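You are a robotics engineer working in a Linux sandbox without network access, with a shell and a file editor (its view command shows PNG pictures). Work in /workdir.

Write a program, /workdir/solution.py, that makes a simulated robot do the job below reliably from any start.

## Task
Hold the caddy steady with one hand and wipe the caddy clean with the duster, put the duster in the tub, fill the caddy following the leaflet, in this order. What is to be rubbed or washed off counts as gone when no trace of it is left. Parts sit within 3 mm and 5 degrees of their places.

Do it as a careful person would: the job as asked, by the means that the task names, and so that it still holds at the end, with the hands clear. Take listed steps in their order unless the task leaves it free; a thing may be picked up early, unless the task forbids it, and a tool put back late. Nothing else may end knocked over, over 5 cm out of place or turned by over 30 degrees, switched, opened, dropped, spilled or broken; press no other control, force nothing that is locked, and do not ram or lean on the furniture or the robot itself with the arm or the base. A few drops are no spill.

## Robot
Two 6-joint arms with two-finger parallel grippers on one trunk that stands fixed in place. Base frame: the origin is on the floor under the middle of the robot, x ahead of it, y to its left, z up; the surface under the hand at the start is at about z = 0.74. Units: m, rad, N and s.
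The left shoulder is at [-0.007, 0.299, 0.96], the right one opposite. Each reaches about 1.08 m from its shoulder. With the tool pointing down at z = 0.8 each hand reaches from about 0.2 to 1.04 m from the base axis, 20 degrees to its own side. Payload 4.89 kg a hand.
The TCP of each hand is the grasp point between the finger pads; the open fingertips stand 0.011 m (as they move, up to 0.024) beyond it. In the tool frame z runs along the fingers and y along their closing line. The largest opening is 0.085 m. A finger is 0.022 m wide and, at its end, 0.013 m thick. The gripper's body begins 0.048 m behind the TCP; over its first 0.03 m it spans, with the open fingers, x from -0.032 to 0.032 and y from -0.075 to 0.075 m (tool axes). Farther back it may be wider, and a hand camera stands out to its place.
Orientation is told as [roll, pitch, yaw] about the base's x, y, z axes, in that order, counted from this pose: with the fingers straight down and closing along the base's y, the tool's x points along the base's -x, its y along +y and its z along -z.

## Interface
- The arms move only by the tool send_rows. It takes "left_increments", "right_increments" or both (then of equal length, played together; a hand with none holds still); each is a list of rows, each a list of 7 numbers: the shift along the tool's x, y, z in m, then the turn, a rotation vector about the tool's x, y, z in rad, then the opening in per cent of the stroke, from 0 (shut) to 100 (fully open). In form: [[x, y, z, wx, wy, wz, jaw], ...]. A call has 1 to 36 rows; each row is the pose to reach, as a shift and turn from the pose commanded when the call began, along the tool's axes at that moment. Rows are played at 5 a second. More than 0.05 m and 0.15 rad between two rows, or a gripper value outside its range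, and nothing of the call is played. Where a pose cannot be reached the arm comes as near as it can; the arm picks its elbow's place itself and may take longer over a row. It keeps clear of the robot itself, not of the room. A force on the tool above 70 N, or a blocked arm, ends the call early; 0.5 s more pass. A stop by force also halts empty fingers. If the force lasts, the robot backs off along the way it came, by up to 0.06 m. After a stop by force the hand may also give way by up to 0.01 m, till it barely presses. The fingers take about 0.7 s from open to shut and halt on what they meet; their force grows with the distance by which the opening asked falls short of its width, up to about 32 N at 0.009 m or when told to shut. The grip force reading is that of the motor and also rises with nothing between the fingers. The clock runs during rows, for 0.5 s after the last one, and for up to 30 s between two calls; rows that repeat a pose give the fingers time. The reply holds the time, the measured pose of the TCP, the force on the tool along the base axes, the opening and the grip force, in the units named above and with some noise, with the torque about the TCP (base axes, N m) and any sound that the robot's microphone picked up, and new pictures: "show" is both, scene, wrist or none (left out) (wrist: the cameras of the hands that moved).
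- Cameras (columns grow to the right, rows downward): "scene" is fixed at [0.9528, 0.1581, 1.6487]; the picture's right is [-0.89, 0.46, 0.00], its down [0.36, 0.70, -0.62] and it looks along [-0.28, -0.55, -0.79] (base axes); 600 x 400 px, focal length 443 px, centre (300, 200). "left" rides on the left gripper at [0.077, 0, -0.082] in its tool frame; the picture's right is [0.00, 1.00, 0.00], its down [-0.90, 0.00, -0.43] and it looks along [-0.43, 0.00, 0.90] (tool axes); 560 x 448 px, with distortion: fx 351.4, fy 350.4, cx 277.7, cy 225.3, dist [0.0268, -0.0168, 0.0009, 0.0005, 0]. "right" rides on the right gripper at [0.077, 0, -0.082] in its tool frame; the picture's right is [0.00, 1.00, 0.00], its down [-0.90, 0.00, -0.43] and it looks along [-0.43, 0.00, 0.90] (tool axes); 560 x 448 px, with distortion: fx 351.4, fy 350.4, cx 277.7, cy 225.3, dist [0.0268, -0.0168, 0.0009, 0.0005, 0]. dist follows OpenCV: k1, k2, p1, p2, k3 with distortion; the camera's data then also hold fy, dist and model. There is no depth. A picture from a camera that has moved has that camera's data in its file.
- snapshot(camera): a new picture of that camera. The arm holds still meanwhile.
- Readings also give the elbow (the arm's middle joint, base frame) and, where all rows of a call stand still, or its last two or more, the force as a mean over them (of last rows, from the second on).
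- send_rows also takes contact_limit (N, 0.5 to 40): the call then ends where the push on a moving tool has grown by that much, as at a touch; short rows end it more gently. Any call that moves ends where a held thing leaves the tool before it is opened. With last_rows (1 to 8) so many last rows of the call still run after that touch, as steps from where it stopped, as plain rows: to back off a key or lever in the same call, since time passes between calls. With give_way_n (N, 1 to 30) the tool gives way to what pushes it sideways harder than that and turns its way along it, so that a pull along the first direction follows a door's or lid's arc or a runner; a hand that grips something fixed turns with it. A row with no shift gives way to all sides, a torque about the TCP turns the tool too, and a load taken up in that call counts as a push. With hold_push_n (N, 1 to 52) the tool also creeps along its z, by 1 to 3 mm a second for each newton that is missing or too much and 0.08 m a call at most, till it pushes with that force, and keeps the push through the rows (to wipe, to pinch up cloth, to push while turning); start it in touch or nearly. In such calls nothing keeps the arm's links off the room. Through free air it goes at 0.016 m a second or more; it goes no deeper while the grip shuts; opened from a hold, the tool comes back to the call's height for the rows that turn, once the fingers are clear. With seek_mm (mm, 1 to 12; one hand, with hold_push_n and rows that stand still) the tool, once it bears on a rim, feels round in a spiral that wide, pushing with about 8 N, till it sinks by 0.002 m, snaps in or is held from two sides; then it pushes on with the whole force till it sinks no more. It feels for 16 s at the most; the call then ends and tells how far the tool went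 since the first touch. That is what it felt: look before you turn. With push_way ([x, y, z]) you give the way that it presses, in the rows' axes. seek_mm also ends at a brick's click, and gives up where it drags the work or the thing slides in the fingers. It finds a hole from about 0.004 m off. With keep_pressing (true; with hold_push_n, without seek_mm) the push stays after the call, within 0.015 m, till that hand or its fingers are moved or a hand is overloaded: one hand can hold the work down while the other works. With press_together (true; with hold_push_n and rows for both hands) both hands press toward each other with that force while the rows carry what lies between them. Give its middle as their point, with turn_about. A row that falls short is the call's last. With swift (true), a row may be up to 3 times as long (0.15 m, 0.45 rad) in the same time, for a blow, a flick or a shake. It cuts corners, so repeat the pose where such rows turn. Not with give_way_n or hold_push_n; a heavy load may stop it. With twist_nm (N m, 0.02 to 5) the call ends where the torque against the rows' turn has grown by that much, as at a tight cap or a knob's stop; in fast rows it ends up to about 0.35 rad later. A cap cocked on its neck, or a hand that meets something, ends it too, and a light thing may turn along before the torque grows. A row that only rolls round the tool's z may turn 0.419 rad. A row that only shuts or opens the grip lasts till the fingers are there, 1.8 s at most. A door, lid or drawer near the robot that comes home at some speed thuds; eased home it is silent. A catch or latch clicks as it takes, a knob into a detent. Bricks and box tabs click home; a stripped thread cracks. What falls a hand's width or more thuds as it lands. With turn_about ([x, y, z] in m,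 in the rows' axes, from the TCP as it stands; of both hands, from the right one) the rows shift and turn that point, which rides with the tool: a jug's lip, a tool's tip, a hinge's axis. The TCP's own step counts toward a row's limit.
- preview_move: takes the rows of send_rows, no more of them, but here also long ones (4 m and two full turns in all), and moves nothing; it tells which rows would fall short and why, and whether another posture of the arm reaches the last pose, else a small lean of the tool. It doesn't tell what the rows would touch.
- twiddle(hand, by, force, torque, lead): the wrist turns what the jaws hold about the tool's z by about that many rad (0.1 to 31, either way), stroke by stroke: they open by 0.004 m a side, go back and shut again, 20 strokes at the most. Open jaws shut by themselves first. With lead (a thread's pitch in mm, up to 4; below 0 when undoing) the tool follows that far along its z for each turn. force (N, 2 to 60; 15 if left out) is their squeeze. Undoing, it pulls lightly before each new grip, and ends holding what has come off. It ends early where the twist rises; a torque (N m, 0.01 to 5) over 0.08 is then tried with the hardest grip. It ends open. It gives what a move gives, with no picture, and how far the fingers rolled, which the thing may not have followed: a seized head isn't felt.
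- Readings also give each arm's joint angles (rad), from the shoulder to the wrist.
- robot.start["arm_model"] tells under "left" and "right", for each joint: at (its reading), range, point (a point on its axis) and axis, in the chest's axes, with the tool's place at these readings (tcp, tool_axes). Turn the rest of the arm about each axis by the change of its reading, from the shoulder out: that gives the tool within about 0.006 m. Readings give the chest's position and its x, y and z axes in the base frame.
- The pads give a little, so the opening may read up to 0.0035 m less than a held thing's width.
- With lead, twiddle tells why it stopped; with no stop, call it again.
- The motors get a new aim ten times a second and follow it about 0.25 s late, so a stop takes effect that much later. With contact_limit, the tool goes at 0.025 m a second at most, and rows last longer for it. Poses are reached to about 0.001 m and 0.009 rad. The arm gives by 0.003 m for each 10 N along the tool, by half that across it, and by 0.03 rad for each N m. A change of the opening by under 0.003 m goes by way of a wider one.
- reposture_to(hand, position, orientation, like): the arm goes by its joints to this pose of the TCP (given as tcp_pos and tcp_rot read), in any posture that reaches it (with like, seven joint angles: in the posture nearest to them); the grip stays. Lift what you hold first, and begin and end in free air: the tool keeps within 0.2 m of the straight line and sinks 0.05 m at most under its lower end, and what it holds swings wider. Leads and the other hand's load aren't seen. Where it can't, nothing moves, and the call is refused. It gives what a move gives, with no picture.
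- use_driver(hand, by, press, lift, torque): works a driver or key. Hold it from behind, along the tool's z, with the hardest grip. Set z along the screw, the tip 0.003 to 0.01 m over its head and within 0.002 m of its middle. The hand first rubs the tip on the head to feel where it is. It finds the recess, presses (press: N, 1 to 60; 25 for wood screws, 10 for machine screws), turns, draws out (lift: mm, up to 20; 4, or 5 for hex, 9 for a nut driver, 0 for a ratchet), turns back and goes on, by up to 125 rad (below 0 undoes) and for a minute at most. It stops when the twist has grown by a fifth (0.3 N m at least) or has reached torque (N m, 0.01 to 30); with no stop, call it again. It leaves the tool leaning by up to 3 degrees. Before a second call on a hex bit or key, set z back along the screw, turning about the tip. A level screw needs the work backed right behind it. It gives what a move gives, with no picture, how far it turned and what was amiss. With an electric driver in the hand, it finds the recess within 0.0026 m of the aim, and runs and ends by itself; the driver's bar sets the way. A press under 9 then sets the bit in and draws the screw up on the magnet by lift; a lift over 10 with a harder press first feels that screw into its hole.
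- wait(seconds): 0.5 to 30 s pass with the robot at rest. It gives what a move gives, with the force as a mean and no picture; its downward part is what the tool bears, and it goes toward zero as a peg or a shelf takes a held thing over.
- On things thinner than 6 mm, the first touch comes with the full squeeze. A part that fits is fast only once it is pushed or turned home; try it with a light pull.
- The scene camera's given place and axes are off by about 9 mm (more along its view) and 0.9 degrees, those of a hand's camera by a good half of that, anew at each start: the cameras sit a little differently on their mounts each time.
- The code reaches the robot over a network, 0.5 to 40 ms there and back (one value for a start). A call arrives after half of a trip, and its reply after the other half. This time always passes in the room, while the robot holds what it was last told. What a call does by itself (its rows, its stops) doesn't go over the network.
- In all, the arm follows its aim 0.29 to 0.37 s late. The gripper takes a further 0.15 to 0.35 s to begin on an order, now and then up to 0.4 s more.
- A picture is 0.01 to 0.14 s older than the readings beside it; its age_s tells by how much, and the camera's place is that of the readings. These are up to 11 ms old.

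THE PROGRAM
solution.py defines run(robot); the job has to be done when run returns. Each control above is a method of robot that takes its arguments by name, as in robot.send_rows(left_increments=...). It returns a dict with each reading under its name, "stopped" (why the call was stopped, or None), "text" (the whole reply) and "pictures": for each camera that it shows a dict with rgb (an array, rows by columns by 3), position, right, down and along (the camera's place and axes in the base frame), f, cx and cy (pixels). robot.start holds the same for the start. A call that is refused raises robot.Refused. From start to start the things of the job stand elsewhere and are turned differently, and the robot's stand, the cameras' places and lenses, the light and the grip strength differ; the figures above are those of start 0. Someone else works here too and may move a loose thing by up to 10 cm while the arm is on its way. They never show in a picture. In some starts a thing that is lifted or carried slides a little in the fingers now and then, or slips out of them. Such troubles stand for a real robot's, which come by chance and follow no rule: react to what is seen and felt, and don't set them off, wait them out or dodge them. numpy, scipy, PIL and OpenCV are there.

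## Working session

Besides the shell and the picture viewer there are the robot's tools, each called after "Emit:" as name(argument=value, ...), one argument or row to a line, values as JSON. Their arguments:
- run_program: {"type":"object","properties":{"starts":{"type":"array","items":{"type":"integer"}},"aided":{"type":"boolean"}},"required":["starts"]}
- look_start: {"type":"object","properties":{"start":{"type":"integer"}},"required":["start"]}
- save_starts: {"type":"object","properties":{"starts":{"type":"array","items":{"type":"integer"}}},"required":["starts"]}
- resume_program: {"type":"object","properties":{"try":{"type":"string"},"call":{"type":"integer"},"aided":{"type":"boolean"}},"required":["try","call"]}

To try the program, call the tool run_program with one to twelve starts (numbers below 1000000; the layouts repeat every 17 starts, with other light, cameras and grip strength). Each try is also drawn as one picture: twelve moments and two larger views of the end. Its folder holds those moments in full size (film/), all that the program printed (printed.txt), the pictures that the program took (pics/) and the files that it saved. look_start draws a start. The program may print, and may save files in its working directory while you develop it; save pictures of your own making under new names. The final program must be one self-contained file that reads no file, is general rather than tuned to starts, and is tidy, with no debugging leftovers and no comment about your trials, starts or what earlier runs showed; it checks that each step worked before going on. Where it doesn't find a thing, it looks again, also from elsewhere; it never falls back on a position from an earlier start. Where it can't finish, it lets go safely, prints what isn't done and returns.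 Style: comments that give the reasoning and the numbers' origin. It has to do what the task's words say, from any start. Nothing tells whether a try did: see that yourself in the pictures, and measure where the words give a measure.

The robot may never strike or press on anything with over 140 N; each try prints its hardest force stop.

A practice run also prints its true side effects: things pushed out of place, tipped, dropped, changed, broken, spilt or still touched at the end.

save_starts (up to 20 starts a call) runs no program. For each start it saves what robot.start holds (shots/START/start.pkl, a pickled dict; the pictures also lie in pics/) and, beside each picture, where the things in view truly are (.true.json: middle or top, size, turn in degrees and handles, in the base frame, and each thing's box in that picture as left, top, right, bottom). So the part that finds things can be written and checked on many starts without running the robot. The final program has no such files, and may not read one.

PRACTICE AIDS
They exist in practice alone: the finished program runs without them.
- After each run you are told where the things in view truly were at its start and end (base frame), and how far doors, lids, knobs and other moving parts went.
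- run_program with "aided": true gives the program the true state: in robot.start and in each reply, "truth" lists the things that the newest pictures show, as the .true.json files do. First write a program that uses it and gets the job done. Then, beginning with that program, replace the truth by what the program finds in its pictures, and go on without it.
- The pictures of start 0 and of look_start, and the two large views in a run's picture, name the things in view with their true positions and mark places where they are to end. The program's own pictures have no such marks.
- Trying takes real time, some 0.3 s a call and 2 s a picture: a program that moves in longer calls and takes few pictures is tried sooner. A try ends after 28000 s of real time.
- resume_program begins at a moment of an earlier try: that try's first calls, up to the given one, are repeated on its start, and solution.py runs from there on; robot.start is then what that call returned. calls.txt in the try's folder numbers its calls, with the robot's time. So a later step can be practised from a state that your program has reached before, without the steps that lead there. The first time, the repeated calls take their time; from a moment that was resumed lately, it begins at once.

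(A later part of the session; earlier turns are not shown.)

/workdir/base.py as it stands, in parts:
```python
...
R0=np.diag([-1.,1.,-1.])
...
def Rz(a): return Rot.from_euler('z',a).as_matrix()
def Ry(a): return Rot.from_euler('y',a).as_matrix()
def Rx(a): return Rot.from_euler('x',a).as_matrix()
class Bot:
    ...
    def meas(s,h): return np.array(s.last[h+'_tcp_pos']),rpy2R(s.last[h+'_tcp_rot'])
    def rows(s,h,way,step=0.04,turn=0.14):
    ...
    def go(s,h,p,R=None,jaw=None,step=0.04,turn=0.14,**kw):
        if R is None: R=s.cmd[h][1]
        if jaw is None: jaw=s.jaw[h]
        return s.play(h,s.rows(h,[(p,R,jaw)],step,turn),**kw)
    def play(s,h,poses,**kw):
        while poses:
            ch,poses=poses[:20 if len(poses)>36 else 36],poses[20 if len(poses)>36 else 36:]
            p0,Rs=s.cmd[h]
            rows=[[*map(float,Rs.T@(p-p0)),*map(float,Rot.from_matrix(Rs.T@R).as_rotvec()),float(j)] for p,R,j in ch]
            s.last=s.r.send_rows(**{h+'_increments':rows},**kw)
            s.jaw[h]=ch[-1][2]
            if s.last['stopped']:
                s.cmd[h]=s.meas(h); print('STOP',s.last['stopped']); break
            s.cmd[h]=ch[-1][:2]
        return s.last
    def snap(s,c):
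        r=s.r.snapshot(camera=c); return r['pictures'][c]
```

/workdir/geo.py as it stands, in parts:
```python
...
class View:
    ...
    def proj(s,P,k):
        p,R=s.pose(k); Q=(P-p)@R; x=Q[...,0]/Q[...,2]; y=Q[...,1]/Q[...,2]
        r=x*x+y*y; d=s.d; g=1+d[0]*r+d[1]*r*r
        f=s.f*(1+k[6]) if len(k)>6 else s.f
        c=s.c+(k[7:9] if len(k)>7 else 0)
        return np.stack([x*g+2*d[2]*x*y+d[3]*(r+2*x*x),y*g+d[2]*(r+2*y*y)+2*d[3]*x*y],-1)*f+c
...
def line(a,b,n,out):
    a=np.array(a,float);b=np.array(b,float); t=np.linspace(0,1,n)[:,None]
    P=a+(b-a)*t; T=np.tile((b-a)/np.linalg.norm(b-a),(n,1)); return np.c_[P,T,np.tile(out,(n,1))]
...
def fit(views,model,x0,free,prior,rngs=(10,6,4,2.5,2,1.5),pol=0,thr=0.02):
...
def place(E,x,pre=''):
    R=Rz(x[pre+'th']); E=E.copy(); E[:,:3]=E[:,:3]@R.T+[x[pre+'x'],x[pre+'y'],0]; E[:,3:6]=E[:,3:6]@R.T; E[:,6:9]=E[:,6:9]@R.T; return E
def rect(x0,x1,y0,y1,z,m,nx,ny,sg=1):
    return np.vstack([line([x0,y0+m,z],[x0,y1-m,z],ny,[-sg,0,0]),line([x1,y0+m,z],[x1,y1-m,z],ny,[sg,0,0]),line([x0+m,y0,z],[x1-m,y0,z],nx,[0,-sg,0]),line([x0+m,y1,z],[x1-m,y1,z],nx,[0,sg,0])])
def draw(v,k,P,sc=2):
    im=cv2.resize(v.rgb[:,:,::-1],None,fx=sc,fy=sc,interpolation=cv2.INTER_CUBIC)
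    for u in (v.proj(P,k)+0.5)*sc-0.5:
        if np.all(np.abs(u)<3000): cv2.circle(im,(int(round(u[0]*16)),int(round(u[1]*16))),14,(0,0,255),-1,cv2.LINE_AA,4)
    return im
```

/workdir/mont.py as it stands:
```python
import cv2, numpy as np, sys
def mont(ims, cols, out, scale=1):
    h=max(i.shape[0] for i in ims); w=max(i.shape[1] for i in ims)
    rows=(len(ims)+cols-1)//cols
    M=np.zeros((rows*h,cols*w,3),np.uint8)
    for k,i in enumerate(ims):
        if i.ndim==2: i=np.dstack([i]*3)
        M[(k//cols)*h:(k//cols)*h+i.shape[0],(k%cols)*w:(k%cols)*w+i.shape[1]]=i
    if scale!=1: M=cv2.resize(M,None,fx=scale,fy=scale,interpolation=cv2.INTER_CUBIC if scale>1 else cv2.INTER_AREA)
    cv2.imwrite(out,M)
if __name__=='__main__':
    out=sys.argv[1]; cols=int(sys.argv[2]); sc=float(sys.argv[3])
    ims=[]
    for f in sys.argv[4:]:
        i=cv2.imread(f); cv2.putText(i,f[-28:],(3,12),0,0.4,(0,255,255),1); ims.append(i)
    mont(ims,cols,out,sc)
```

View /workdir/my/a.png

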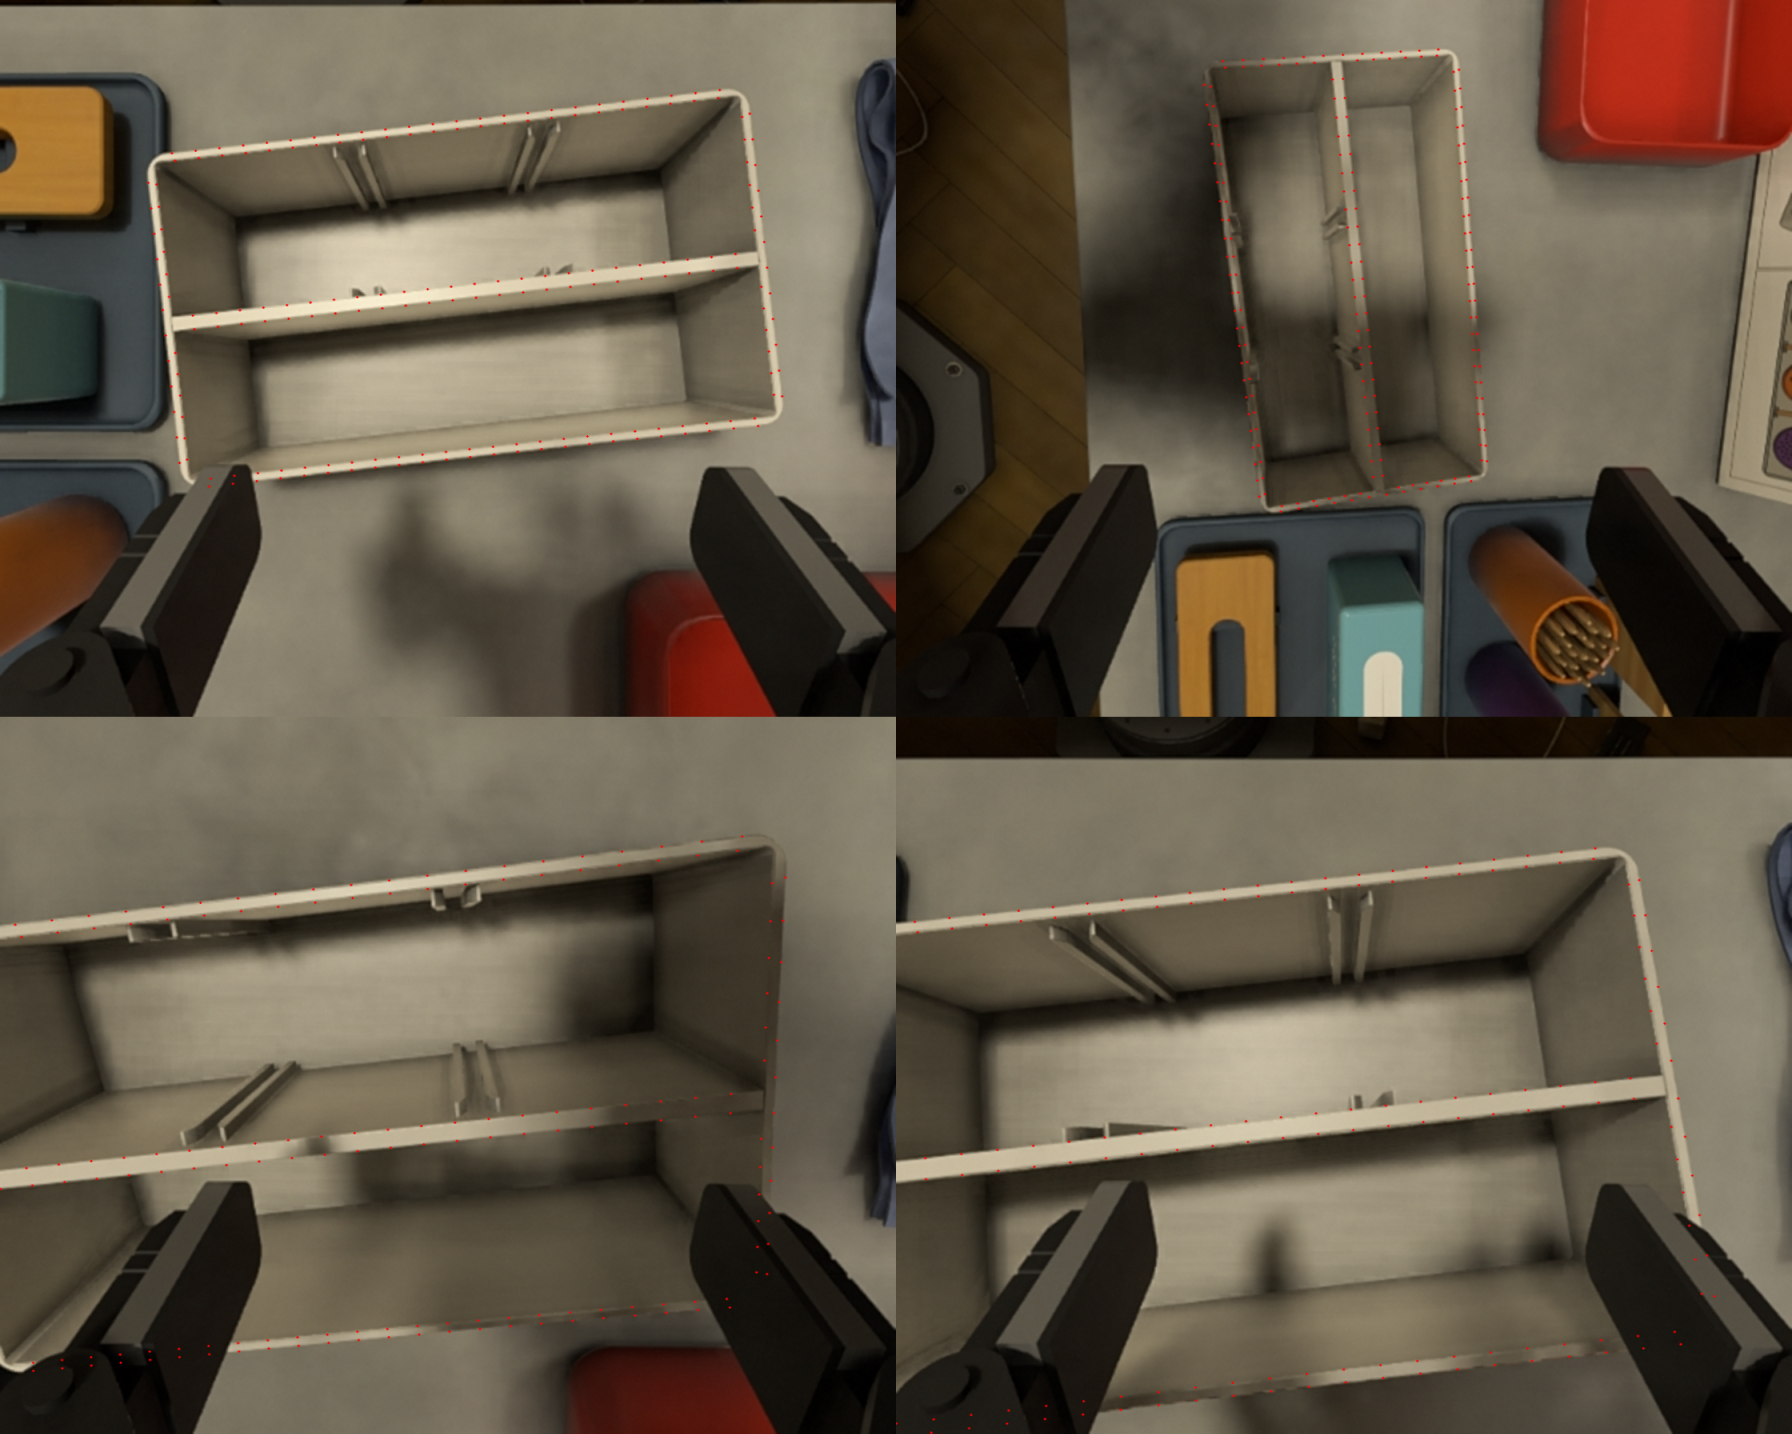

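```bash
cd /workdir; cat > m2.py <<'E'
from geo import *
from mont import mont
D=pickle.load(open('runs/004_start4/D.pkl','rb'))
V=[View(d['pic'],d['h']) for d in D]
x=pickle.load(open('my/xl.pkl','rb'))
k=np.array([x['l%d'%i] for i in range(9)])
def plane(v,k,o,a,b,na,nb,res):
    A,B=np.meshgrid(np.arange(na)*res,np.arange(nb)*res)
    P=np.array(o)+A[...,None]*np.array(a)+B[...,None]*np.array(b)
    P=P@Rz(x['th']).T+[x['x'],x['y'],0]
    uv=v.proj(P,k).astype(np.float32); im=cv2.remap(v.rgb,uv[...,0],uv[...,1],cv2.INTER_CUBIC)[:,:,::-1].copy()
    im=np.clip(im*1.5,0,255).astype(np.uint8)
    st=int(round(0.005/res)); im[::st,::st]=(0,0,255); im[::st,1::st]=(0,0,255)
    return im
ims=[]
for i,xx in [(15,-0.0065),(1,-0.0065),(16,-0.055),(8,-0.055),(15,-0.0015),(8,-0.06)]:
    ims.append(plane(V[i],k,[xx,0.05,0.825],[0,-1,0],[0,0,-1],600,540,1/6000))
mont(ims,3,'my/a.png')
E
python3 m2.py
cat > m3.py <<'E'
from geo import *
from mont import mont
D=pickle.load(open('runs/004_start4/D.pkl','rb'))
V=[View(d['pic'],d['h']) for d in D]
def circ(cx,cy,z,r,n,a0=0,a1=2*np.pi,sg=1):
    a=a0+(a1-a0)*(np.arange(n)+.5)/n; c,s=np.cos(a),np.sin(a); o=0*a
    return np.c_[cx+r*c,cy+r*s,o+z,-s,c,o,sg*c,sg*s,o]
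def slot(w,l,z,sg=-1):
    return np.vstack([line([-w,-l+w,z],[-w,l-w,z],14,[-sg,0,0]),line([w,-l+w,z],[w,l-w,z],14,[sg,0,0]),circ(0,l-w,z,w,8,0,np.pi,sg),circ(0,-l+w,z,w,8,np.pi,2*np.pi,sg)])
def lid(x,c): return place(np.vstack([rect(-x['w'],x['w'],-x['l'],x['l'],x['z'],0.01,8,20),slot(x['sw'],x['sl'],x['z'])]),x)
def oval(x,c): return place(slot(x['ow'],x['ol'],x['oz'],1),x,'p')
def both(x,c): return np.vstack([lid(x,c),oval(x,c)])
x0=dict(x=0.686,y=-0.035,th=0,z=0.768,w=0.030,l=0.112,sw=0.011,sl=0.07,px=0.777,py=-0.035,pth=0,ow=0.011,ol=0.071,oz=0.811)
K=['r%d'%i for i in range(6)]
pr={k:(0.005 if i<3 else 0.01) for i,k in enumerate(K)}
U=V[20:25]
x,cal=fit(U,both,x0,K,pr,pol=1,thr=0.03,rngs=(12,8,6,4))
x,cal=fit(U,both,x,['x','y','th','z','w','l','sw','sl','px','py','pth','ow','ol','oz']+K,{'th':0.001},pol=1,thr=0.03,rngs=(4,3,2,2))
def pots(x,c): return np.vstack([circ(x['ax'],x['ay'],x['az'],x['ar'],30),circ(x['bx'],x['by'],x['az'],x['ar'],30),circ(x['cx'],x['cy'],x['az'],x['ar'],30)])
x.update(ax=0.877,ay=-0.123,bx=0.877,by=-0.035,cx=0.877,cy=0.053,az=0.838,ar=0.0255)
U=[V[i] for i in (20,21,23,25,26,27,28)]
x,cal=fit(U,pots,x,['az'],{},pol=0,thr=0.03,rngs=(8,6,4))
x,cal=fit(U,pots,x,['ax','ay','bx','by','cx','cy','az','ar'],{},pol=0,thr=0.03,rngs=(3,2,2))
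def div(x,c): return np.vstack([place(rect(-x['dt'],x['dt'],-x['dw'],x['dw'],x['dz'],0.001,3,14),x,p) for p in 'de'])
x.update(dx=0.953,dy=0.008,dth=0,ex=0.953,ey=-0.078,eth=0,dt=0.0025,dw=0.0285,dz=0.821)
x,cal=fit(V[28:31],div,x,['dx','dy','dth','ex','ey','eth','dt','dw','dz'],{},pol=1,thr=0.03,rngs=(3,2,2))
pickle.dump(x,open('my/xr.pkl','wb'))
mont([draw(V[i],cal(x,V[i]),np.vstack([both(x,0),pots(x,0),div(x,0)])[:,:3]) for i in (22,24,27,30)],2,'my/b.png',0.8)
E
python3 m3.py
```

```text
rms ['0.26/144', '0.60/144', '1.15/132', '0.74/144', '0.94/135']
r0=2.11(0.18) r1=7.08(0.09) r2=-0.02(0.07) r3=10.38(0.35) r4=5.82(0.60) r5=-0.28(0.27)
rms ['0.20/144', '0.20/141', '0.78/125', '0.30/144', '0.25/132']
x=686.97(0.07) y=-35.28(0.06) th=0.52(0.74) z=766.83(0.11) w=29.92(0.04) l=111.59(0.12) sw=10.80(0.03) sl=70.87(0.10) px=777.48(0.06) py=-35.37(0.09) pth=-0.49(0.89) ow=11.37(0.03) ol=70.91(0.10) oz=810.76(0.10) r0=1.04(0.20) r1=4.23(0.27) r2=1.00(0.30) r3=-0.80(0.82) r4=6.88(0.68) r5=0.07(0.58)
rms ['1.75/49', '0.55/62', '0.39/55', '1.43/83', '1.69/86', '1.21/89', '1.80/45']
az=839.77(0.03)
rms ['0.86/39', '0.62/59', '0.73/55', '0.90/78', '0.53/82', '0.53/83', '0.63/44']
ax=878.05(0.06) ay=-122.64(0.04) bx=877.69(0.05) by=-34.93(0.04) cx=877.51(0.09) cy=52.47(0.09) az=839.59(0.04) ar=25.49(0.02)
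rms ['0.27/60', '0.45/28', '0.40/34']
dx=953.82(0.04) dy=8.26(0.13) dth=1.04(2.31) ex=953.82(0.05) ey=-77.62(0.08) eth=2.78(2.12) dt=2.47(0.03) dw=28.20(0.08) dz=819.80(0.28)
```

View /workdir/my/a.png

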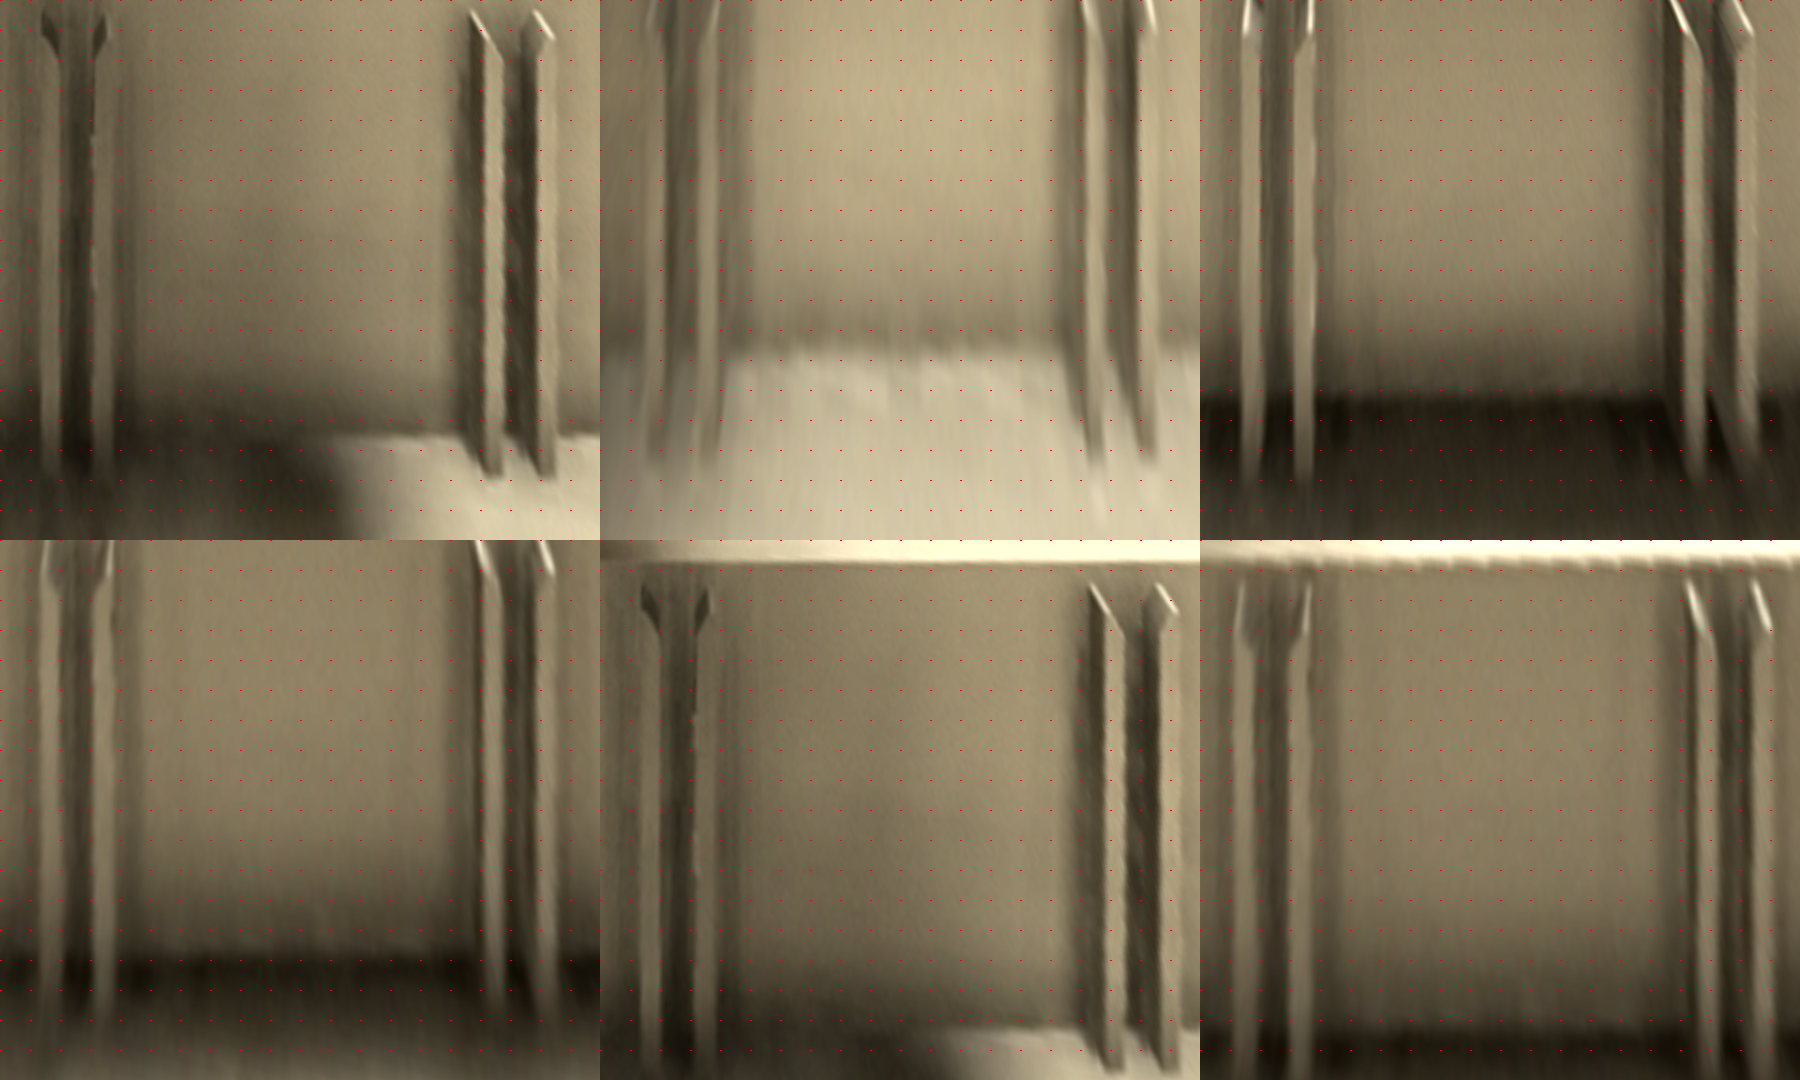

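View /workdir/my/b.png

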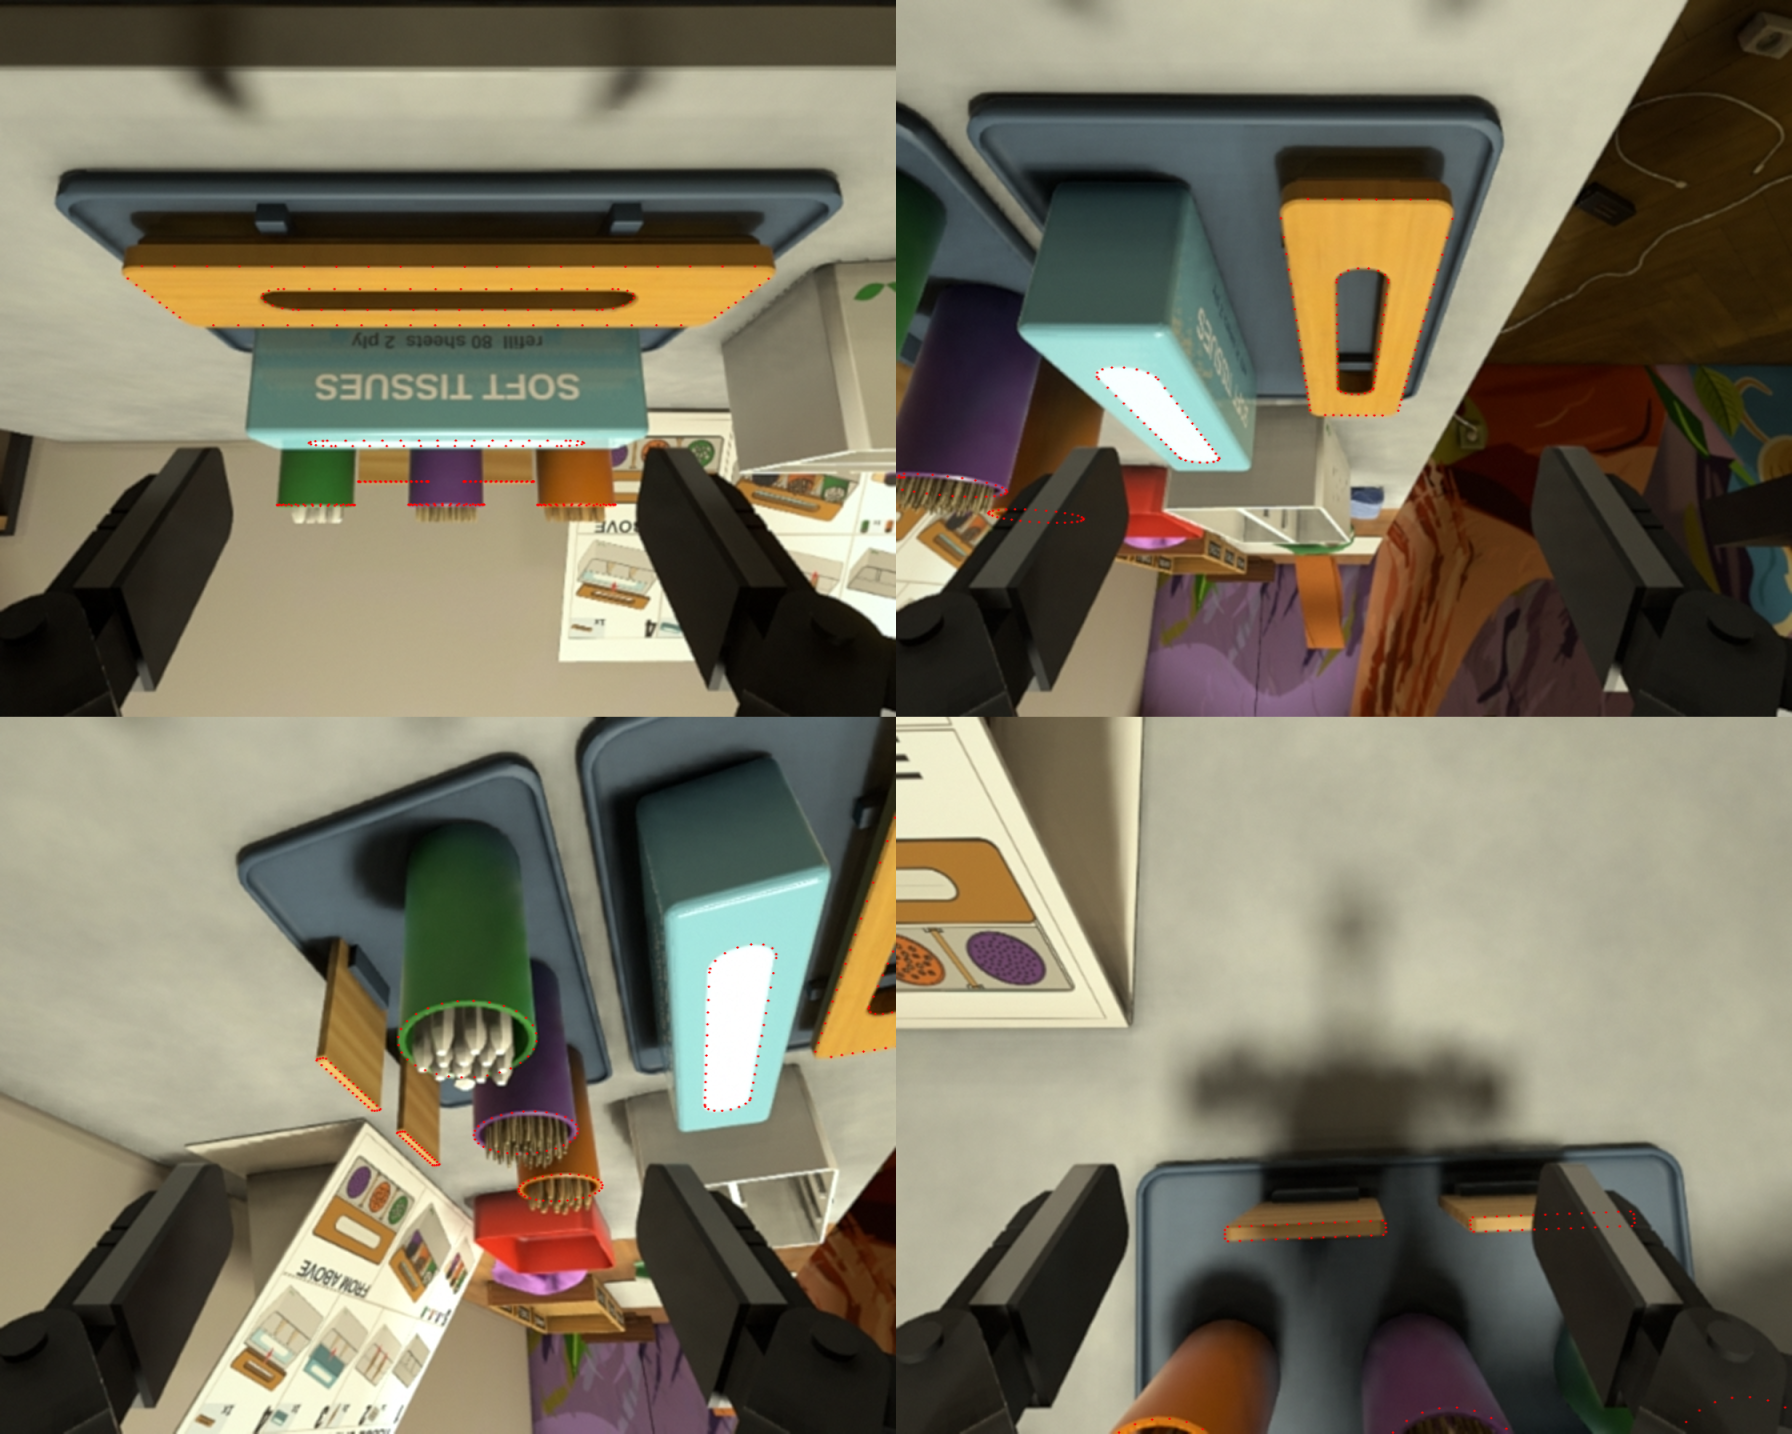

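```bash
cd /workdir
python3 - <<'E'
s=open('/workdir/base.py').read()
s=s.replace("""            s.cmd[h]=ch[-1][:2]
""","""            s.cmd[h]=ch[-1][:2]
            m=s.meas(h)
            if np.linalg.norm(m[0]-s.cmd[h][0])>0.006 or Rot.from_matrix(m[1]@s.cmd[h][1].T).magnitude()>0.03 or kw.get('hold_push_n'):
                print('RESYNC',(m[0]-s.cmd[h][0]).round(4),{k:v for k,v in s.last.items() if k not in s.r.start}); s.cmd[h]=m
""")
s+='''
    def st(s,h,tag=''):
        r=s.last; print(tag,r['t'],r[h+'_tcp_pos'],r[h+'_tcp_rot'],'F',r[h+'_wrist_force'],'T',r[h+'_wrist_torque'],'w',r[h+'_width'],r[h+'_gripper_force'],{k:v for k,v in r.items() if k not in s.r.start and 'allow' not in k})
    def hold(s,h,n,jaw=None,**kw):
        return s.play(h,[(*s.cmd[h],s.jaw[h] if jaw is None else jaw)]*n,**kw)
    def tr(s,*names):
        print('   truth',[{k:v for k,v in t.items() if k not in('size','box')} for t in s.last.get('truth',[]) if t['name'] in names])
'''
open('/workdir/base.py','w').write(s)
E
cat > e2.py <<'E'
def run(robot):
    b=Bot(robot); L,Rr='left','right'
    c=np.array([0.7579,0.2444,0.74]); C=Rz(0.114)
    W=lambda *p: c+C@np.array(p)
    b.go(L,[0.72,0.524,0.85],Rz(-1.57)@R0,jaw=70)
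    b.go(L,[0.72,0.524,0.79],Rz(-1.57)@R0)
    b.go(L,[0.72,0.524,0.75],step=0.003,contact_limit=3); b.st(L,'touch')
    b.hold(L,4,hold_push_n=5); b.st(L,'press')
    b.hold(L,8,jaw=0,hold_push_n=5); b.st(L,'shut')
    b.snap(L)
    b.go(L,[0.72,0.524,0.92],step=0.02); b.hold(L,3,show='both'); b.st(L,'lift'); b.tr('duster')
    # look from the right hand
    b.go(Rr,[0.62,0.2,0.95],Rz(1.3)@Ry(-0.9)@R0); b.hold(Rr,3,show='wrist')
    b.go(Rr,W(0,-0.05,0.2),C@Rx(0.45)@Rz(1.57)@R0,jaw=35); b.st(Rr)
    Rh=C@Rx(0.45)@Rz(1.57)@R0
    b.go(Rr,W(0.001,0,0.10)-Rh[:,2]*0.024,Rh); b.hold(Rr,3,show='wrist')
    b.go(Rr,W(0.001,0.005,0.055)-Rh[:,2]*0.024,Rh,step=0.01); b.st(Rr,'down')
    b.hold(Rr,7,jaw=0); b.st(Rr,'grip')
    Rw=C@Ry(-0.9)@Rz(-np.pi)@R0
    b.go(L,W(-0.14,0.2,0.18),C@Ry(-0.45)@Rz(-2.4)@R0); b.st(L)
    b.go(L,W(-0.11,0.0,0.17)-Rw[:,2]*0.024,Rw); b.hold(L,3,show='both'); b.st(L); print(b.last['left_joint angles'])
    b.go(L,W(-0.10,0.0,0.045)-Rw[:,2]*0.024,Rw,step=0.02); b.hold(L,3,show='both'); b.st(L); b.tr('duster','caddy')
    b.go(L,W(-0.055,0.0,0.045)-Rw[:,2]*0.024,Rw,step=0.003,contact_limit=3); b.st(L,'wall'); print(C.T@(b.meas(L)[0]+Rw[:,2]*0.024-c))
    p=b.cmd[L][0]; pw=list(map(float,Rw.T@C[:,0]))
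    way=[(p+C@[0,y,0],Rw,0) for y in (0.06,-0.06,0)]
    b.play(L,b.rows(L,way,step=0.01),hold_push_n=4,push_way=pw,show='both'); b.st(L,'wiped'); b.st(Rr); b.tr('duster','caddy')
    b.go(L,W(-0.10,0.0,0.045)-Rw[:,2]*0.024,Rw,step=0.02)
    b.go(L,W(-0.14,0.0,0.17)-Rw[:,2]*0.024,Rw,step=0.02); b.hold(L,3,show='both'); b.tr('duster','caddy')
E
cat base.py e2.py > solution.py
```

```text
(no output)
```

Emit:
run_program(
  starts=[4],
  aided=true,
)

```text
start 4: the program ran to its end; ended at 52 s after 25 calls; force stops 0; side effects: caddy is still touched; caddy cloth is still touched; picture: runs/005_start4/film.png
truly, at the start (base frame, m): caddy middle [0.758, 0.244, 0.781], turned -84.0 degrees; duster middle [0.724, 0.524, 0.747]; duster tub top [0.959, 0.438, 0.744], turned -90.0 degrees; pocket divider middle [0.953, 0.008, 0.783], turned -90.0 degrees; pocket divider middle [0.953, -0.078, 0.783], turned -90.0 degrees; tissue pack middle [0.777, -0.035, 0.778], turned -90.0 degrees; slotted lid middle [0.686, -0.035, 0.76], turned -90.0 degrees; sugar pot middle [0.877, -0.123, 0.797], turned -90.0 degrees; stirrer pot middle [0.877, 0.053, 0.797], turned -90.0 degrees; toothpick pot middle [0.877, -0.035, 0.797], turned -90.0 degrees
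truly, at the end (base frame, m): caddy middle [0.758, 0.244, 0.781], turned -84.0 degrees; duster middle [0.633, 0.23, 0.897]; duster tub top [0.959, 0.438, 0.744], turned -90.0 degrees; pocket divider middle [0.953, 0.008, 0.783], turned -90.0 degrees; pocket divider middle [0.953, -0.078, 0.783], turned -90.0 degrees; tissue pack middle [0.777, -0.035, 0.778], turned -90.0 degrees; slotted lid middle [0.686, -0.035, 0.76], turned -90.0 degrees; sugar pot middle [0.877, -0.123, 0.797], turned -90.0 degrees; stirrer pot middle [0.877, 0.053, 0.797], turned -90.0 degrees; toothpick pot middle [0.877, -0.035, 0.797], turned -90.0 degrees; tissue tray middle [0.73, -0.035, 0.746], turned -90.0 degrees; tub middle [0.959, 0.438, 0.767], turned -90.0 degrees; pot tray middle [0.905, -0.035, 0.75], turned -90.0 degrees; caddy leaflet middle [1.149, 0.306, 0.873], turned -92.0 degrees
.8167] [-0.002, -0.448, 1.684] F [0.1, 0.2, 0.8] T [-0.02, -0.01, 0.02] w 0.0306 0.1 {}
grip 31.8 [0.7588, 0.2401, 0.8167] [0.0, -0.45, 1.683] F [0.0, -0.1, -0.2] T [0.33, 0.1, -0.05] w 0.005 29.9 {'left_mean force': [0.06, 0.01, -0.36], 'right_mean force': [-0.02, -0.21, 0.39]}
 33.8 [0.5952, 0.4263, 0.918] [0.314, 0.325, -2.23] F [-0.8, 0.7, -0.6] T [0.0, 0.03, 0.13] w 0.0104 29.6 {}
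 37.1 [0.6305, 0.2273, 0.9228] [0.009, 0.903, -3.016] F [0.6, 0.7, -0.9] T [-0.08, -0.01, 0.11] w 0.0099 29.8 {'left_mean force': [-0.19, 0.01, -0.33], 'right_mean force': [-0.31, -0.02, 0.16]}
[0.199, 0.429, 0.0, 2.248, 3.553, 1.815, -2.936]
 40.4 [0.641, 0.2292, 0.7983] [0.009, 0.903, -3.018] F [0.3, 0.5, 0.1] T [-0.07, -0.03, 0.12] w 0.0099 29.9 {'left_mean force': [-0.26, 0.16, -0.06], 'right_mean force': [-0.02, 0.02, 0.54]}
   truth [{'name': 'caddy', 'centre': [0.757, 0.244, 0.781], 'yaw': -84.0, 'tilt': 0, 'foot_top_z': [0.74, 0.822]}, {'name': 'duster', 'centre': [0.665, 0.235, 0.785], 'corners': [[0.617, 0.281, 0.741], [0.611, 0.184, 0.742], [0.701, 0.168, 0.747], [0.723, 0.263, 0.814]], 'top_z': 0.859}]
STOP stopped in row 7 (left hand): the force on the tool changed by as much as was asked; the commanded pose now lies on the row's line, as far along as the tool got
wall 42.5 [0.6543, 0.2318, 0.799] [0.009, 0.902, -3.019] F [-2.3, -1.4, 0.0] T [-0.08, -0.03, 0.13] w 0.0099 30.0 {'stopped in row 7 (left hand)': "the force on the tool changed by as much as was asked; the commanded pose now lies on the row's line, as far along as the tool got"}
[-0.08556098 -0.00073338  0.04408136]
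RESYNC [0.0034 0.     0.0004] {"left joints allow a turn about the tool's z of": [0.0, -5.934]}
wiped 47.9 [0.6577, 0.2318, 0.7994] [0.0, 0.899, -3.026] F [-3.0, -2.0, 0.3] T [-0.08, -0.01, 0.15] w 0.0099 29.9 {}
 47.9 [0.7601, 0.2403, 0.8168] [-0.003, -0.45, 1.686] F [3.6, 1.3, -1.0] T [0.08, -0.06, 0.03] w 0.0049 29.8 {}
   truth [{'name': 'caddy', 'centre': [0.758, 0.245, 0.781], 'yaw': -83.0, 'tilt': 0, 'foot_top_z': [0.74, 0.822]}, {'name': 'duster', 'centre': [0.674, 0.236, 0.785], 'corners': [[0.685, 0.302, 0.831], [0.617, 0.268, 0.755], [0.665, 0.144, 0.751], [0.704, 0.164, 0.761]], 'top_z': 0.857}]
   truth [{'name': 'caddy', 'centre': [0.758, 0.245, 0.781], 'yaw': -84.0, 'tilt': 0, 'foot_top_z': [0.74, 0.822]}, {'name': 'duster', 'centre': [0.633, 0.23, 0.897], 'corners': [[0.695, 0.281, 0.935], [0.558, 0.227, 0.873], [0.64, 0.16, 0.935], [0.731, 0.224, 0.899]], 'top_z': 0.977}]
```

```bash
cd /workdir; head -12 runs/005*/printed.txt; python3 mont.py my/a.png 4 0.8 $(ls runs/005*/pics/*.png | tail -n +4)
```

```text
STOP stopped in row 11 (left hand): the force on the tool changed by as much as was asked; the commanded pose now lies on the row's line, as far along as the tool got
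touch 6.9 [0.7204, 0.5239, 0.7669] [-0.002, 0.0, -1.571] F [-0.1, -0.1, 2.2] T [0.0, -0.03, 0.0] w 0.0597 0.6 {'stopped in row 11 (left hand)': "the force on the tool changed by as much as was asked; the commanded pose now lies on the row's line, as far along as the tool got"}
RESYNC [-0.0003  0.     -0.0009] {'left_mean force': [-0.34, -0.2, 3.39], 'right_mean force': [0.09, -0.23, -0.14], "left joints allow a turn about the tool's z of": [1.047, -4.887]}
press 8.3 [0.7201, 0.5239, 0.766] [0.0, 0.0, -1.571] F [-0.5, -0.3, 4.1] T [0.03, -0.01, 0.0] w 0.0597 0.5 {'left_mean force': [-0.34, -0.2, 3.39], 'right_mean force': [0.09, -0.23, -0.14]}
RESYNC [0.0006 0.0002 0.0074] {'left_mean force': [0.61, -0.25, 6.08], 'right_mean force': [-0.16, -0.24, 0.01], "left joints allow a turn about the tool's z of": [1.047, -4.887]}
shut 12.5 [0.7207, 0.5241, 0.7734] [0.0, 0.002, -1.573] F [-0.9, 0.4, 4.4] T [-0.01, -0.03, -0.05] w 0.0108 31.9 {'left_mean force': [0.61, -0.25, 6.08], 'right_mean force': [-0.16, -0.24, 0.01]}
lift 16.0 [0.7194, 0.5237, 0.9192] [-0.002, 0.002, -1.573] F [0.3, -0.1, -0.7] T [0.03, 0.02, -0.03] w 0.0104 31.0 {'left_mean force': [0.15, -0.14, -0.27], 'right_mean force': [0.08, -0.18, -0.18]}
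   truth [{'name': 'duster', 'centre': [0.722, 0.524, 0.875], 'corners': [[0.773, 0.586, 0.868], [0.69, 0.596, 0.868], [0.693, 0.444, 0.857], [0.782, 0.456, 0.857]], 'top_z': 0.923}]
 24.9 [0.764, 0.1952, 0.9415] [0.002, -0.449, 1.684] F [-0.4, 0.3, -0.4] T [-0.03, 0.0, 0.01] w 0.0306 0.2 {}
down 29.2 [0.7588, 0.2401, 0.8167] [-0.002, -0.448, 1.684] F [0.1, 0.2, 0.8] T [-0.02, -0.01, 0.02] w 0.0306 0.1 {}
grip 31.8 [0.7588, 0.2401, 0.8167] [0.0, -0.45, 1.683] F [0.0, -0.1, -0.2] T [0.33, 0.1, -0.05] w 0.005 29.9 {'left_mean force': [0.06, 0.01, -0.36], 'right_mean force': [-0.02, -0.21, 0.39]}
 33.8 [0.5952, 0.4263, 0.918] [0.314, 0.325, -2.23] F [-0.8, 0.7, -0.6] T [0.0, 0.03, 0.13] w 0.0104 29.6 {}
```

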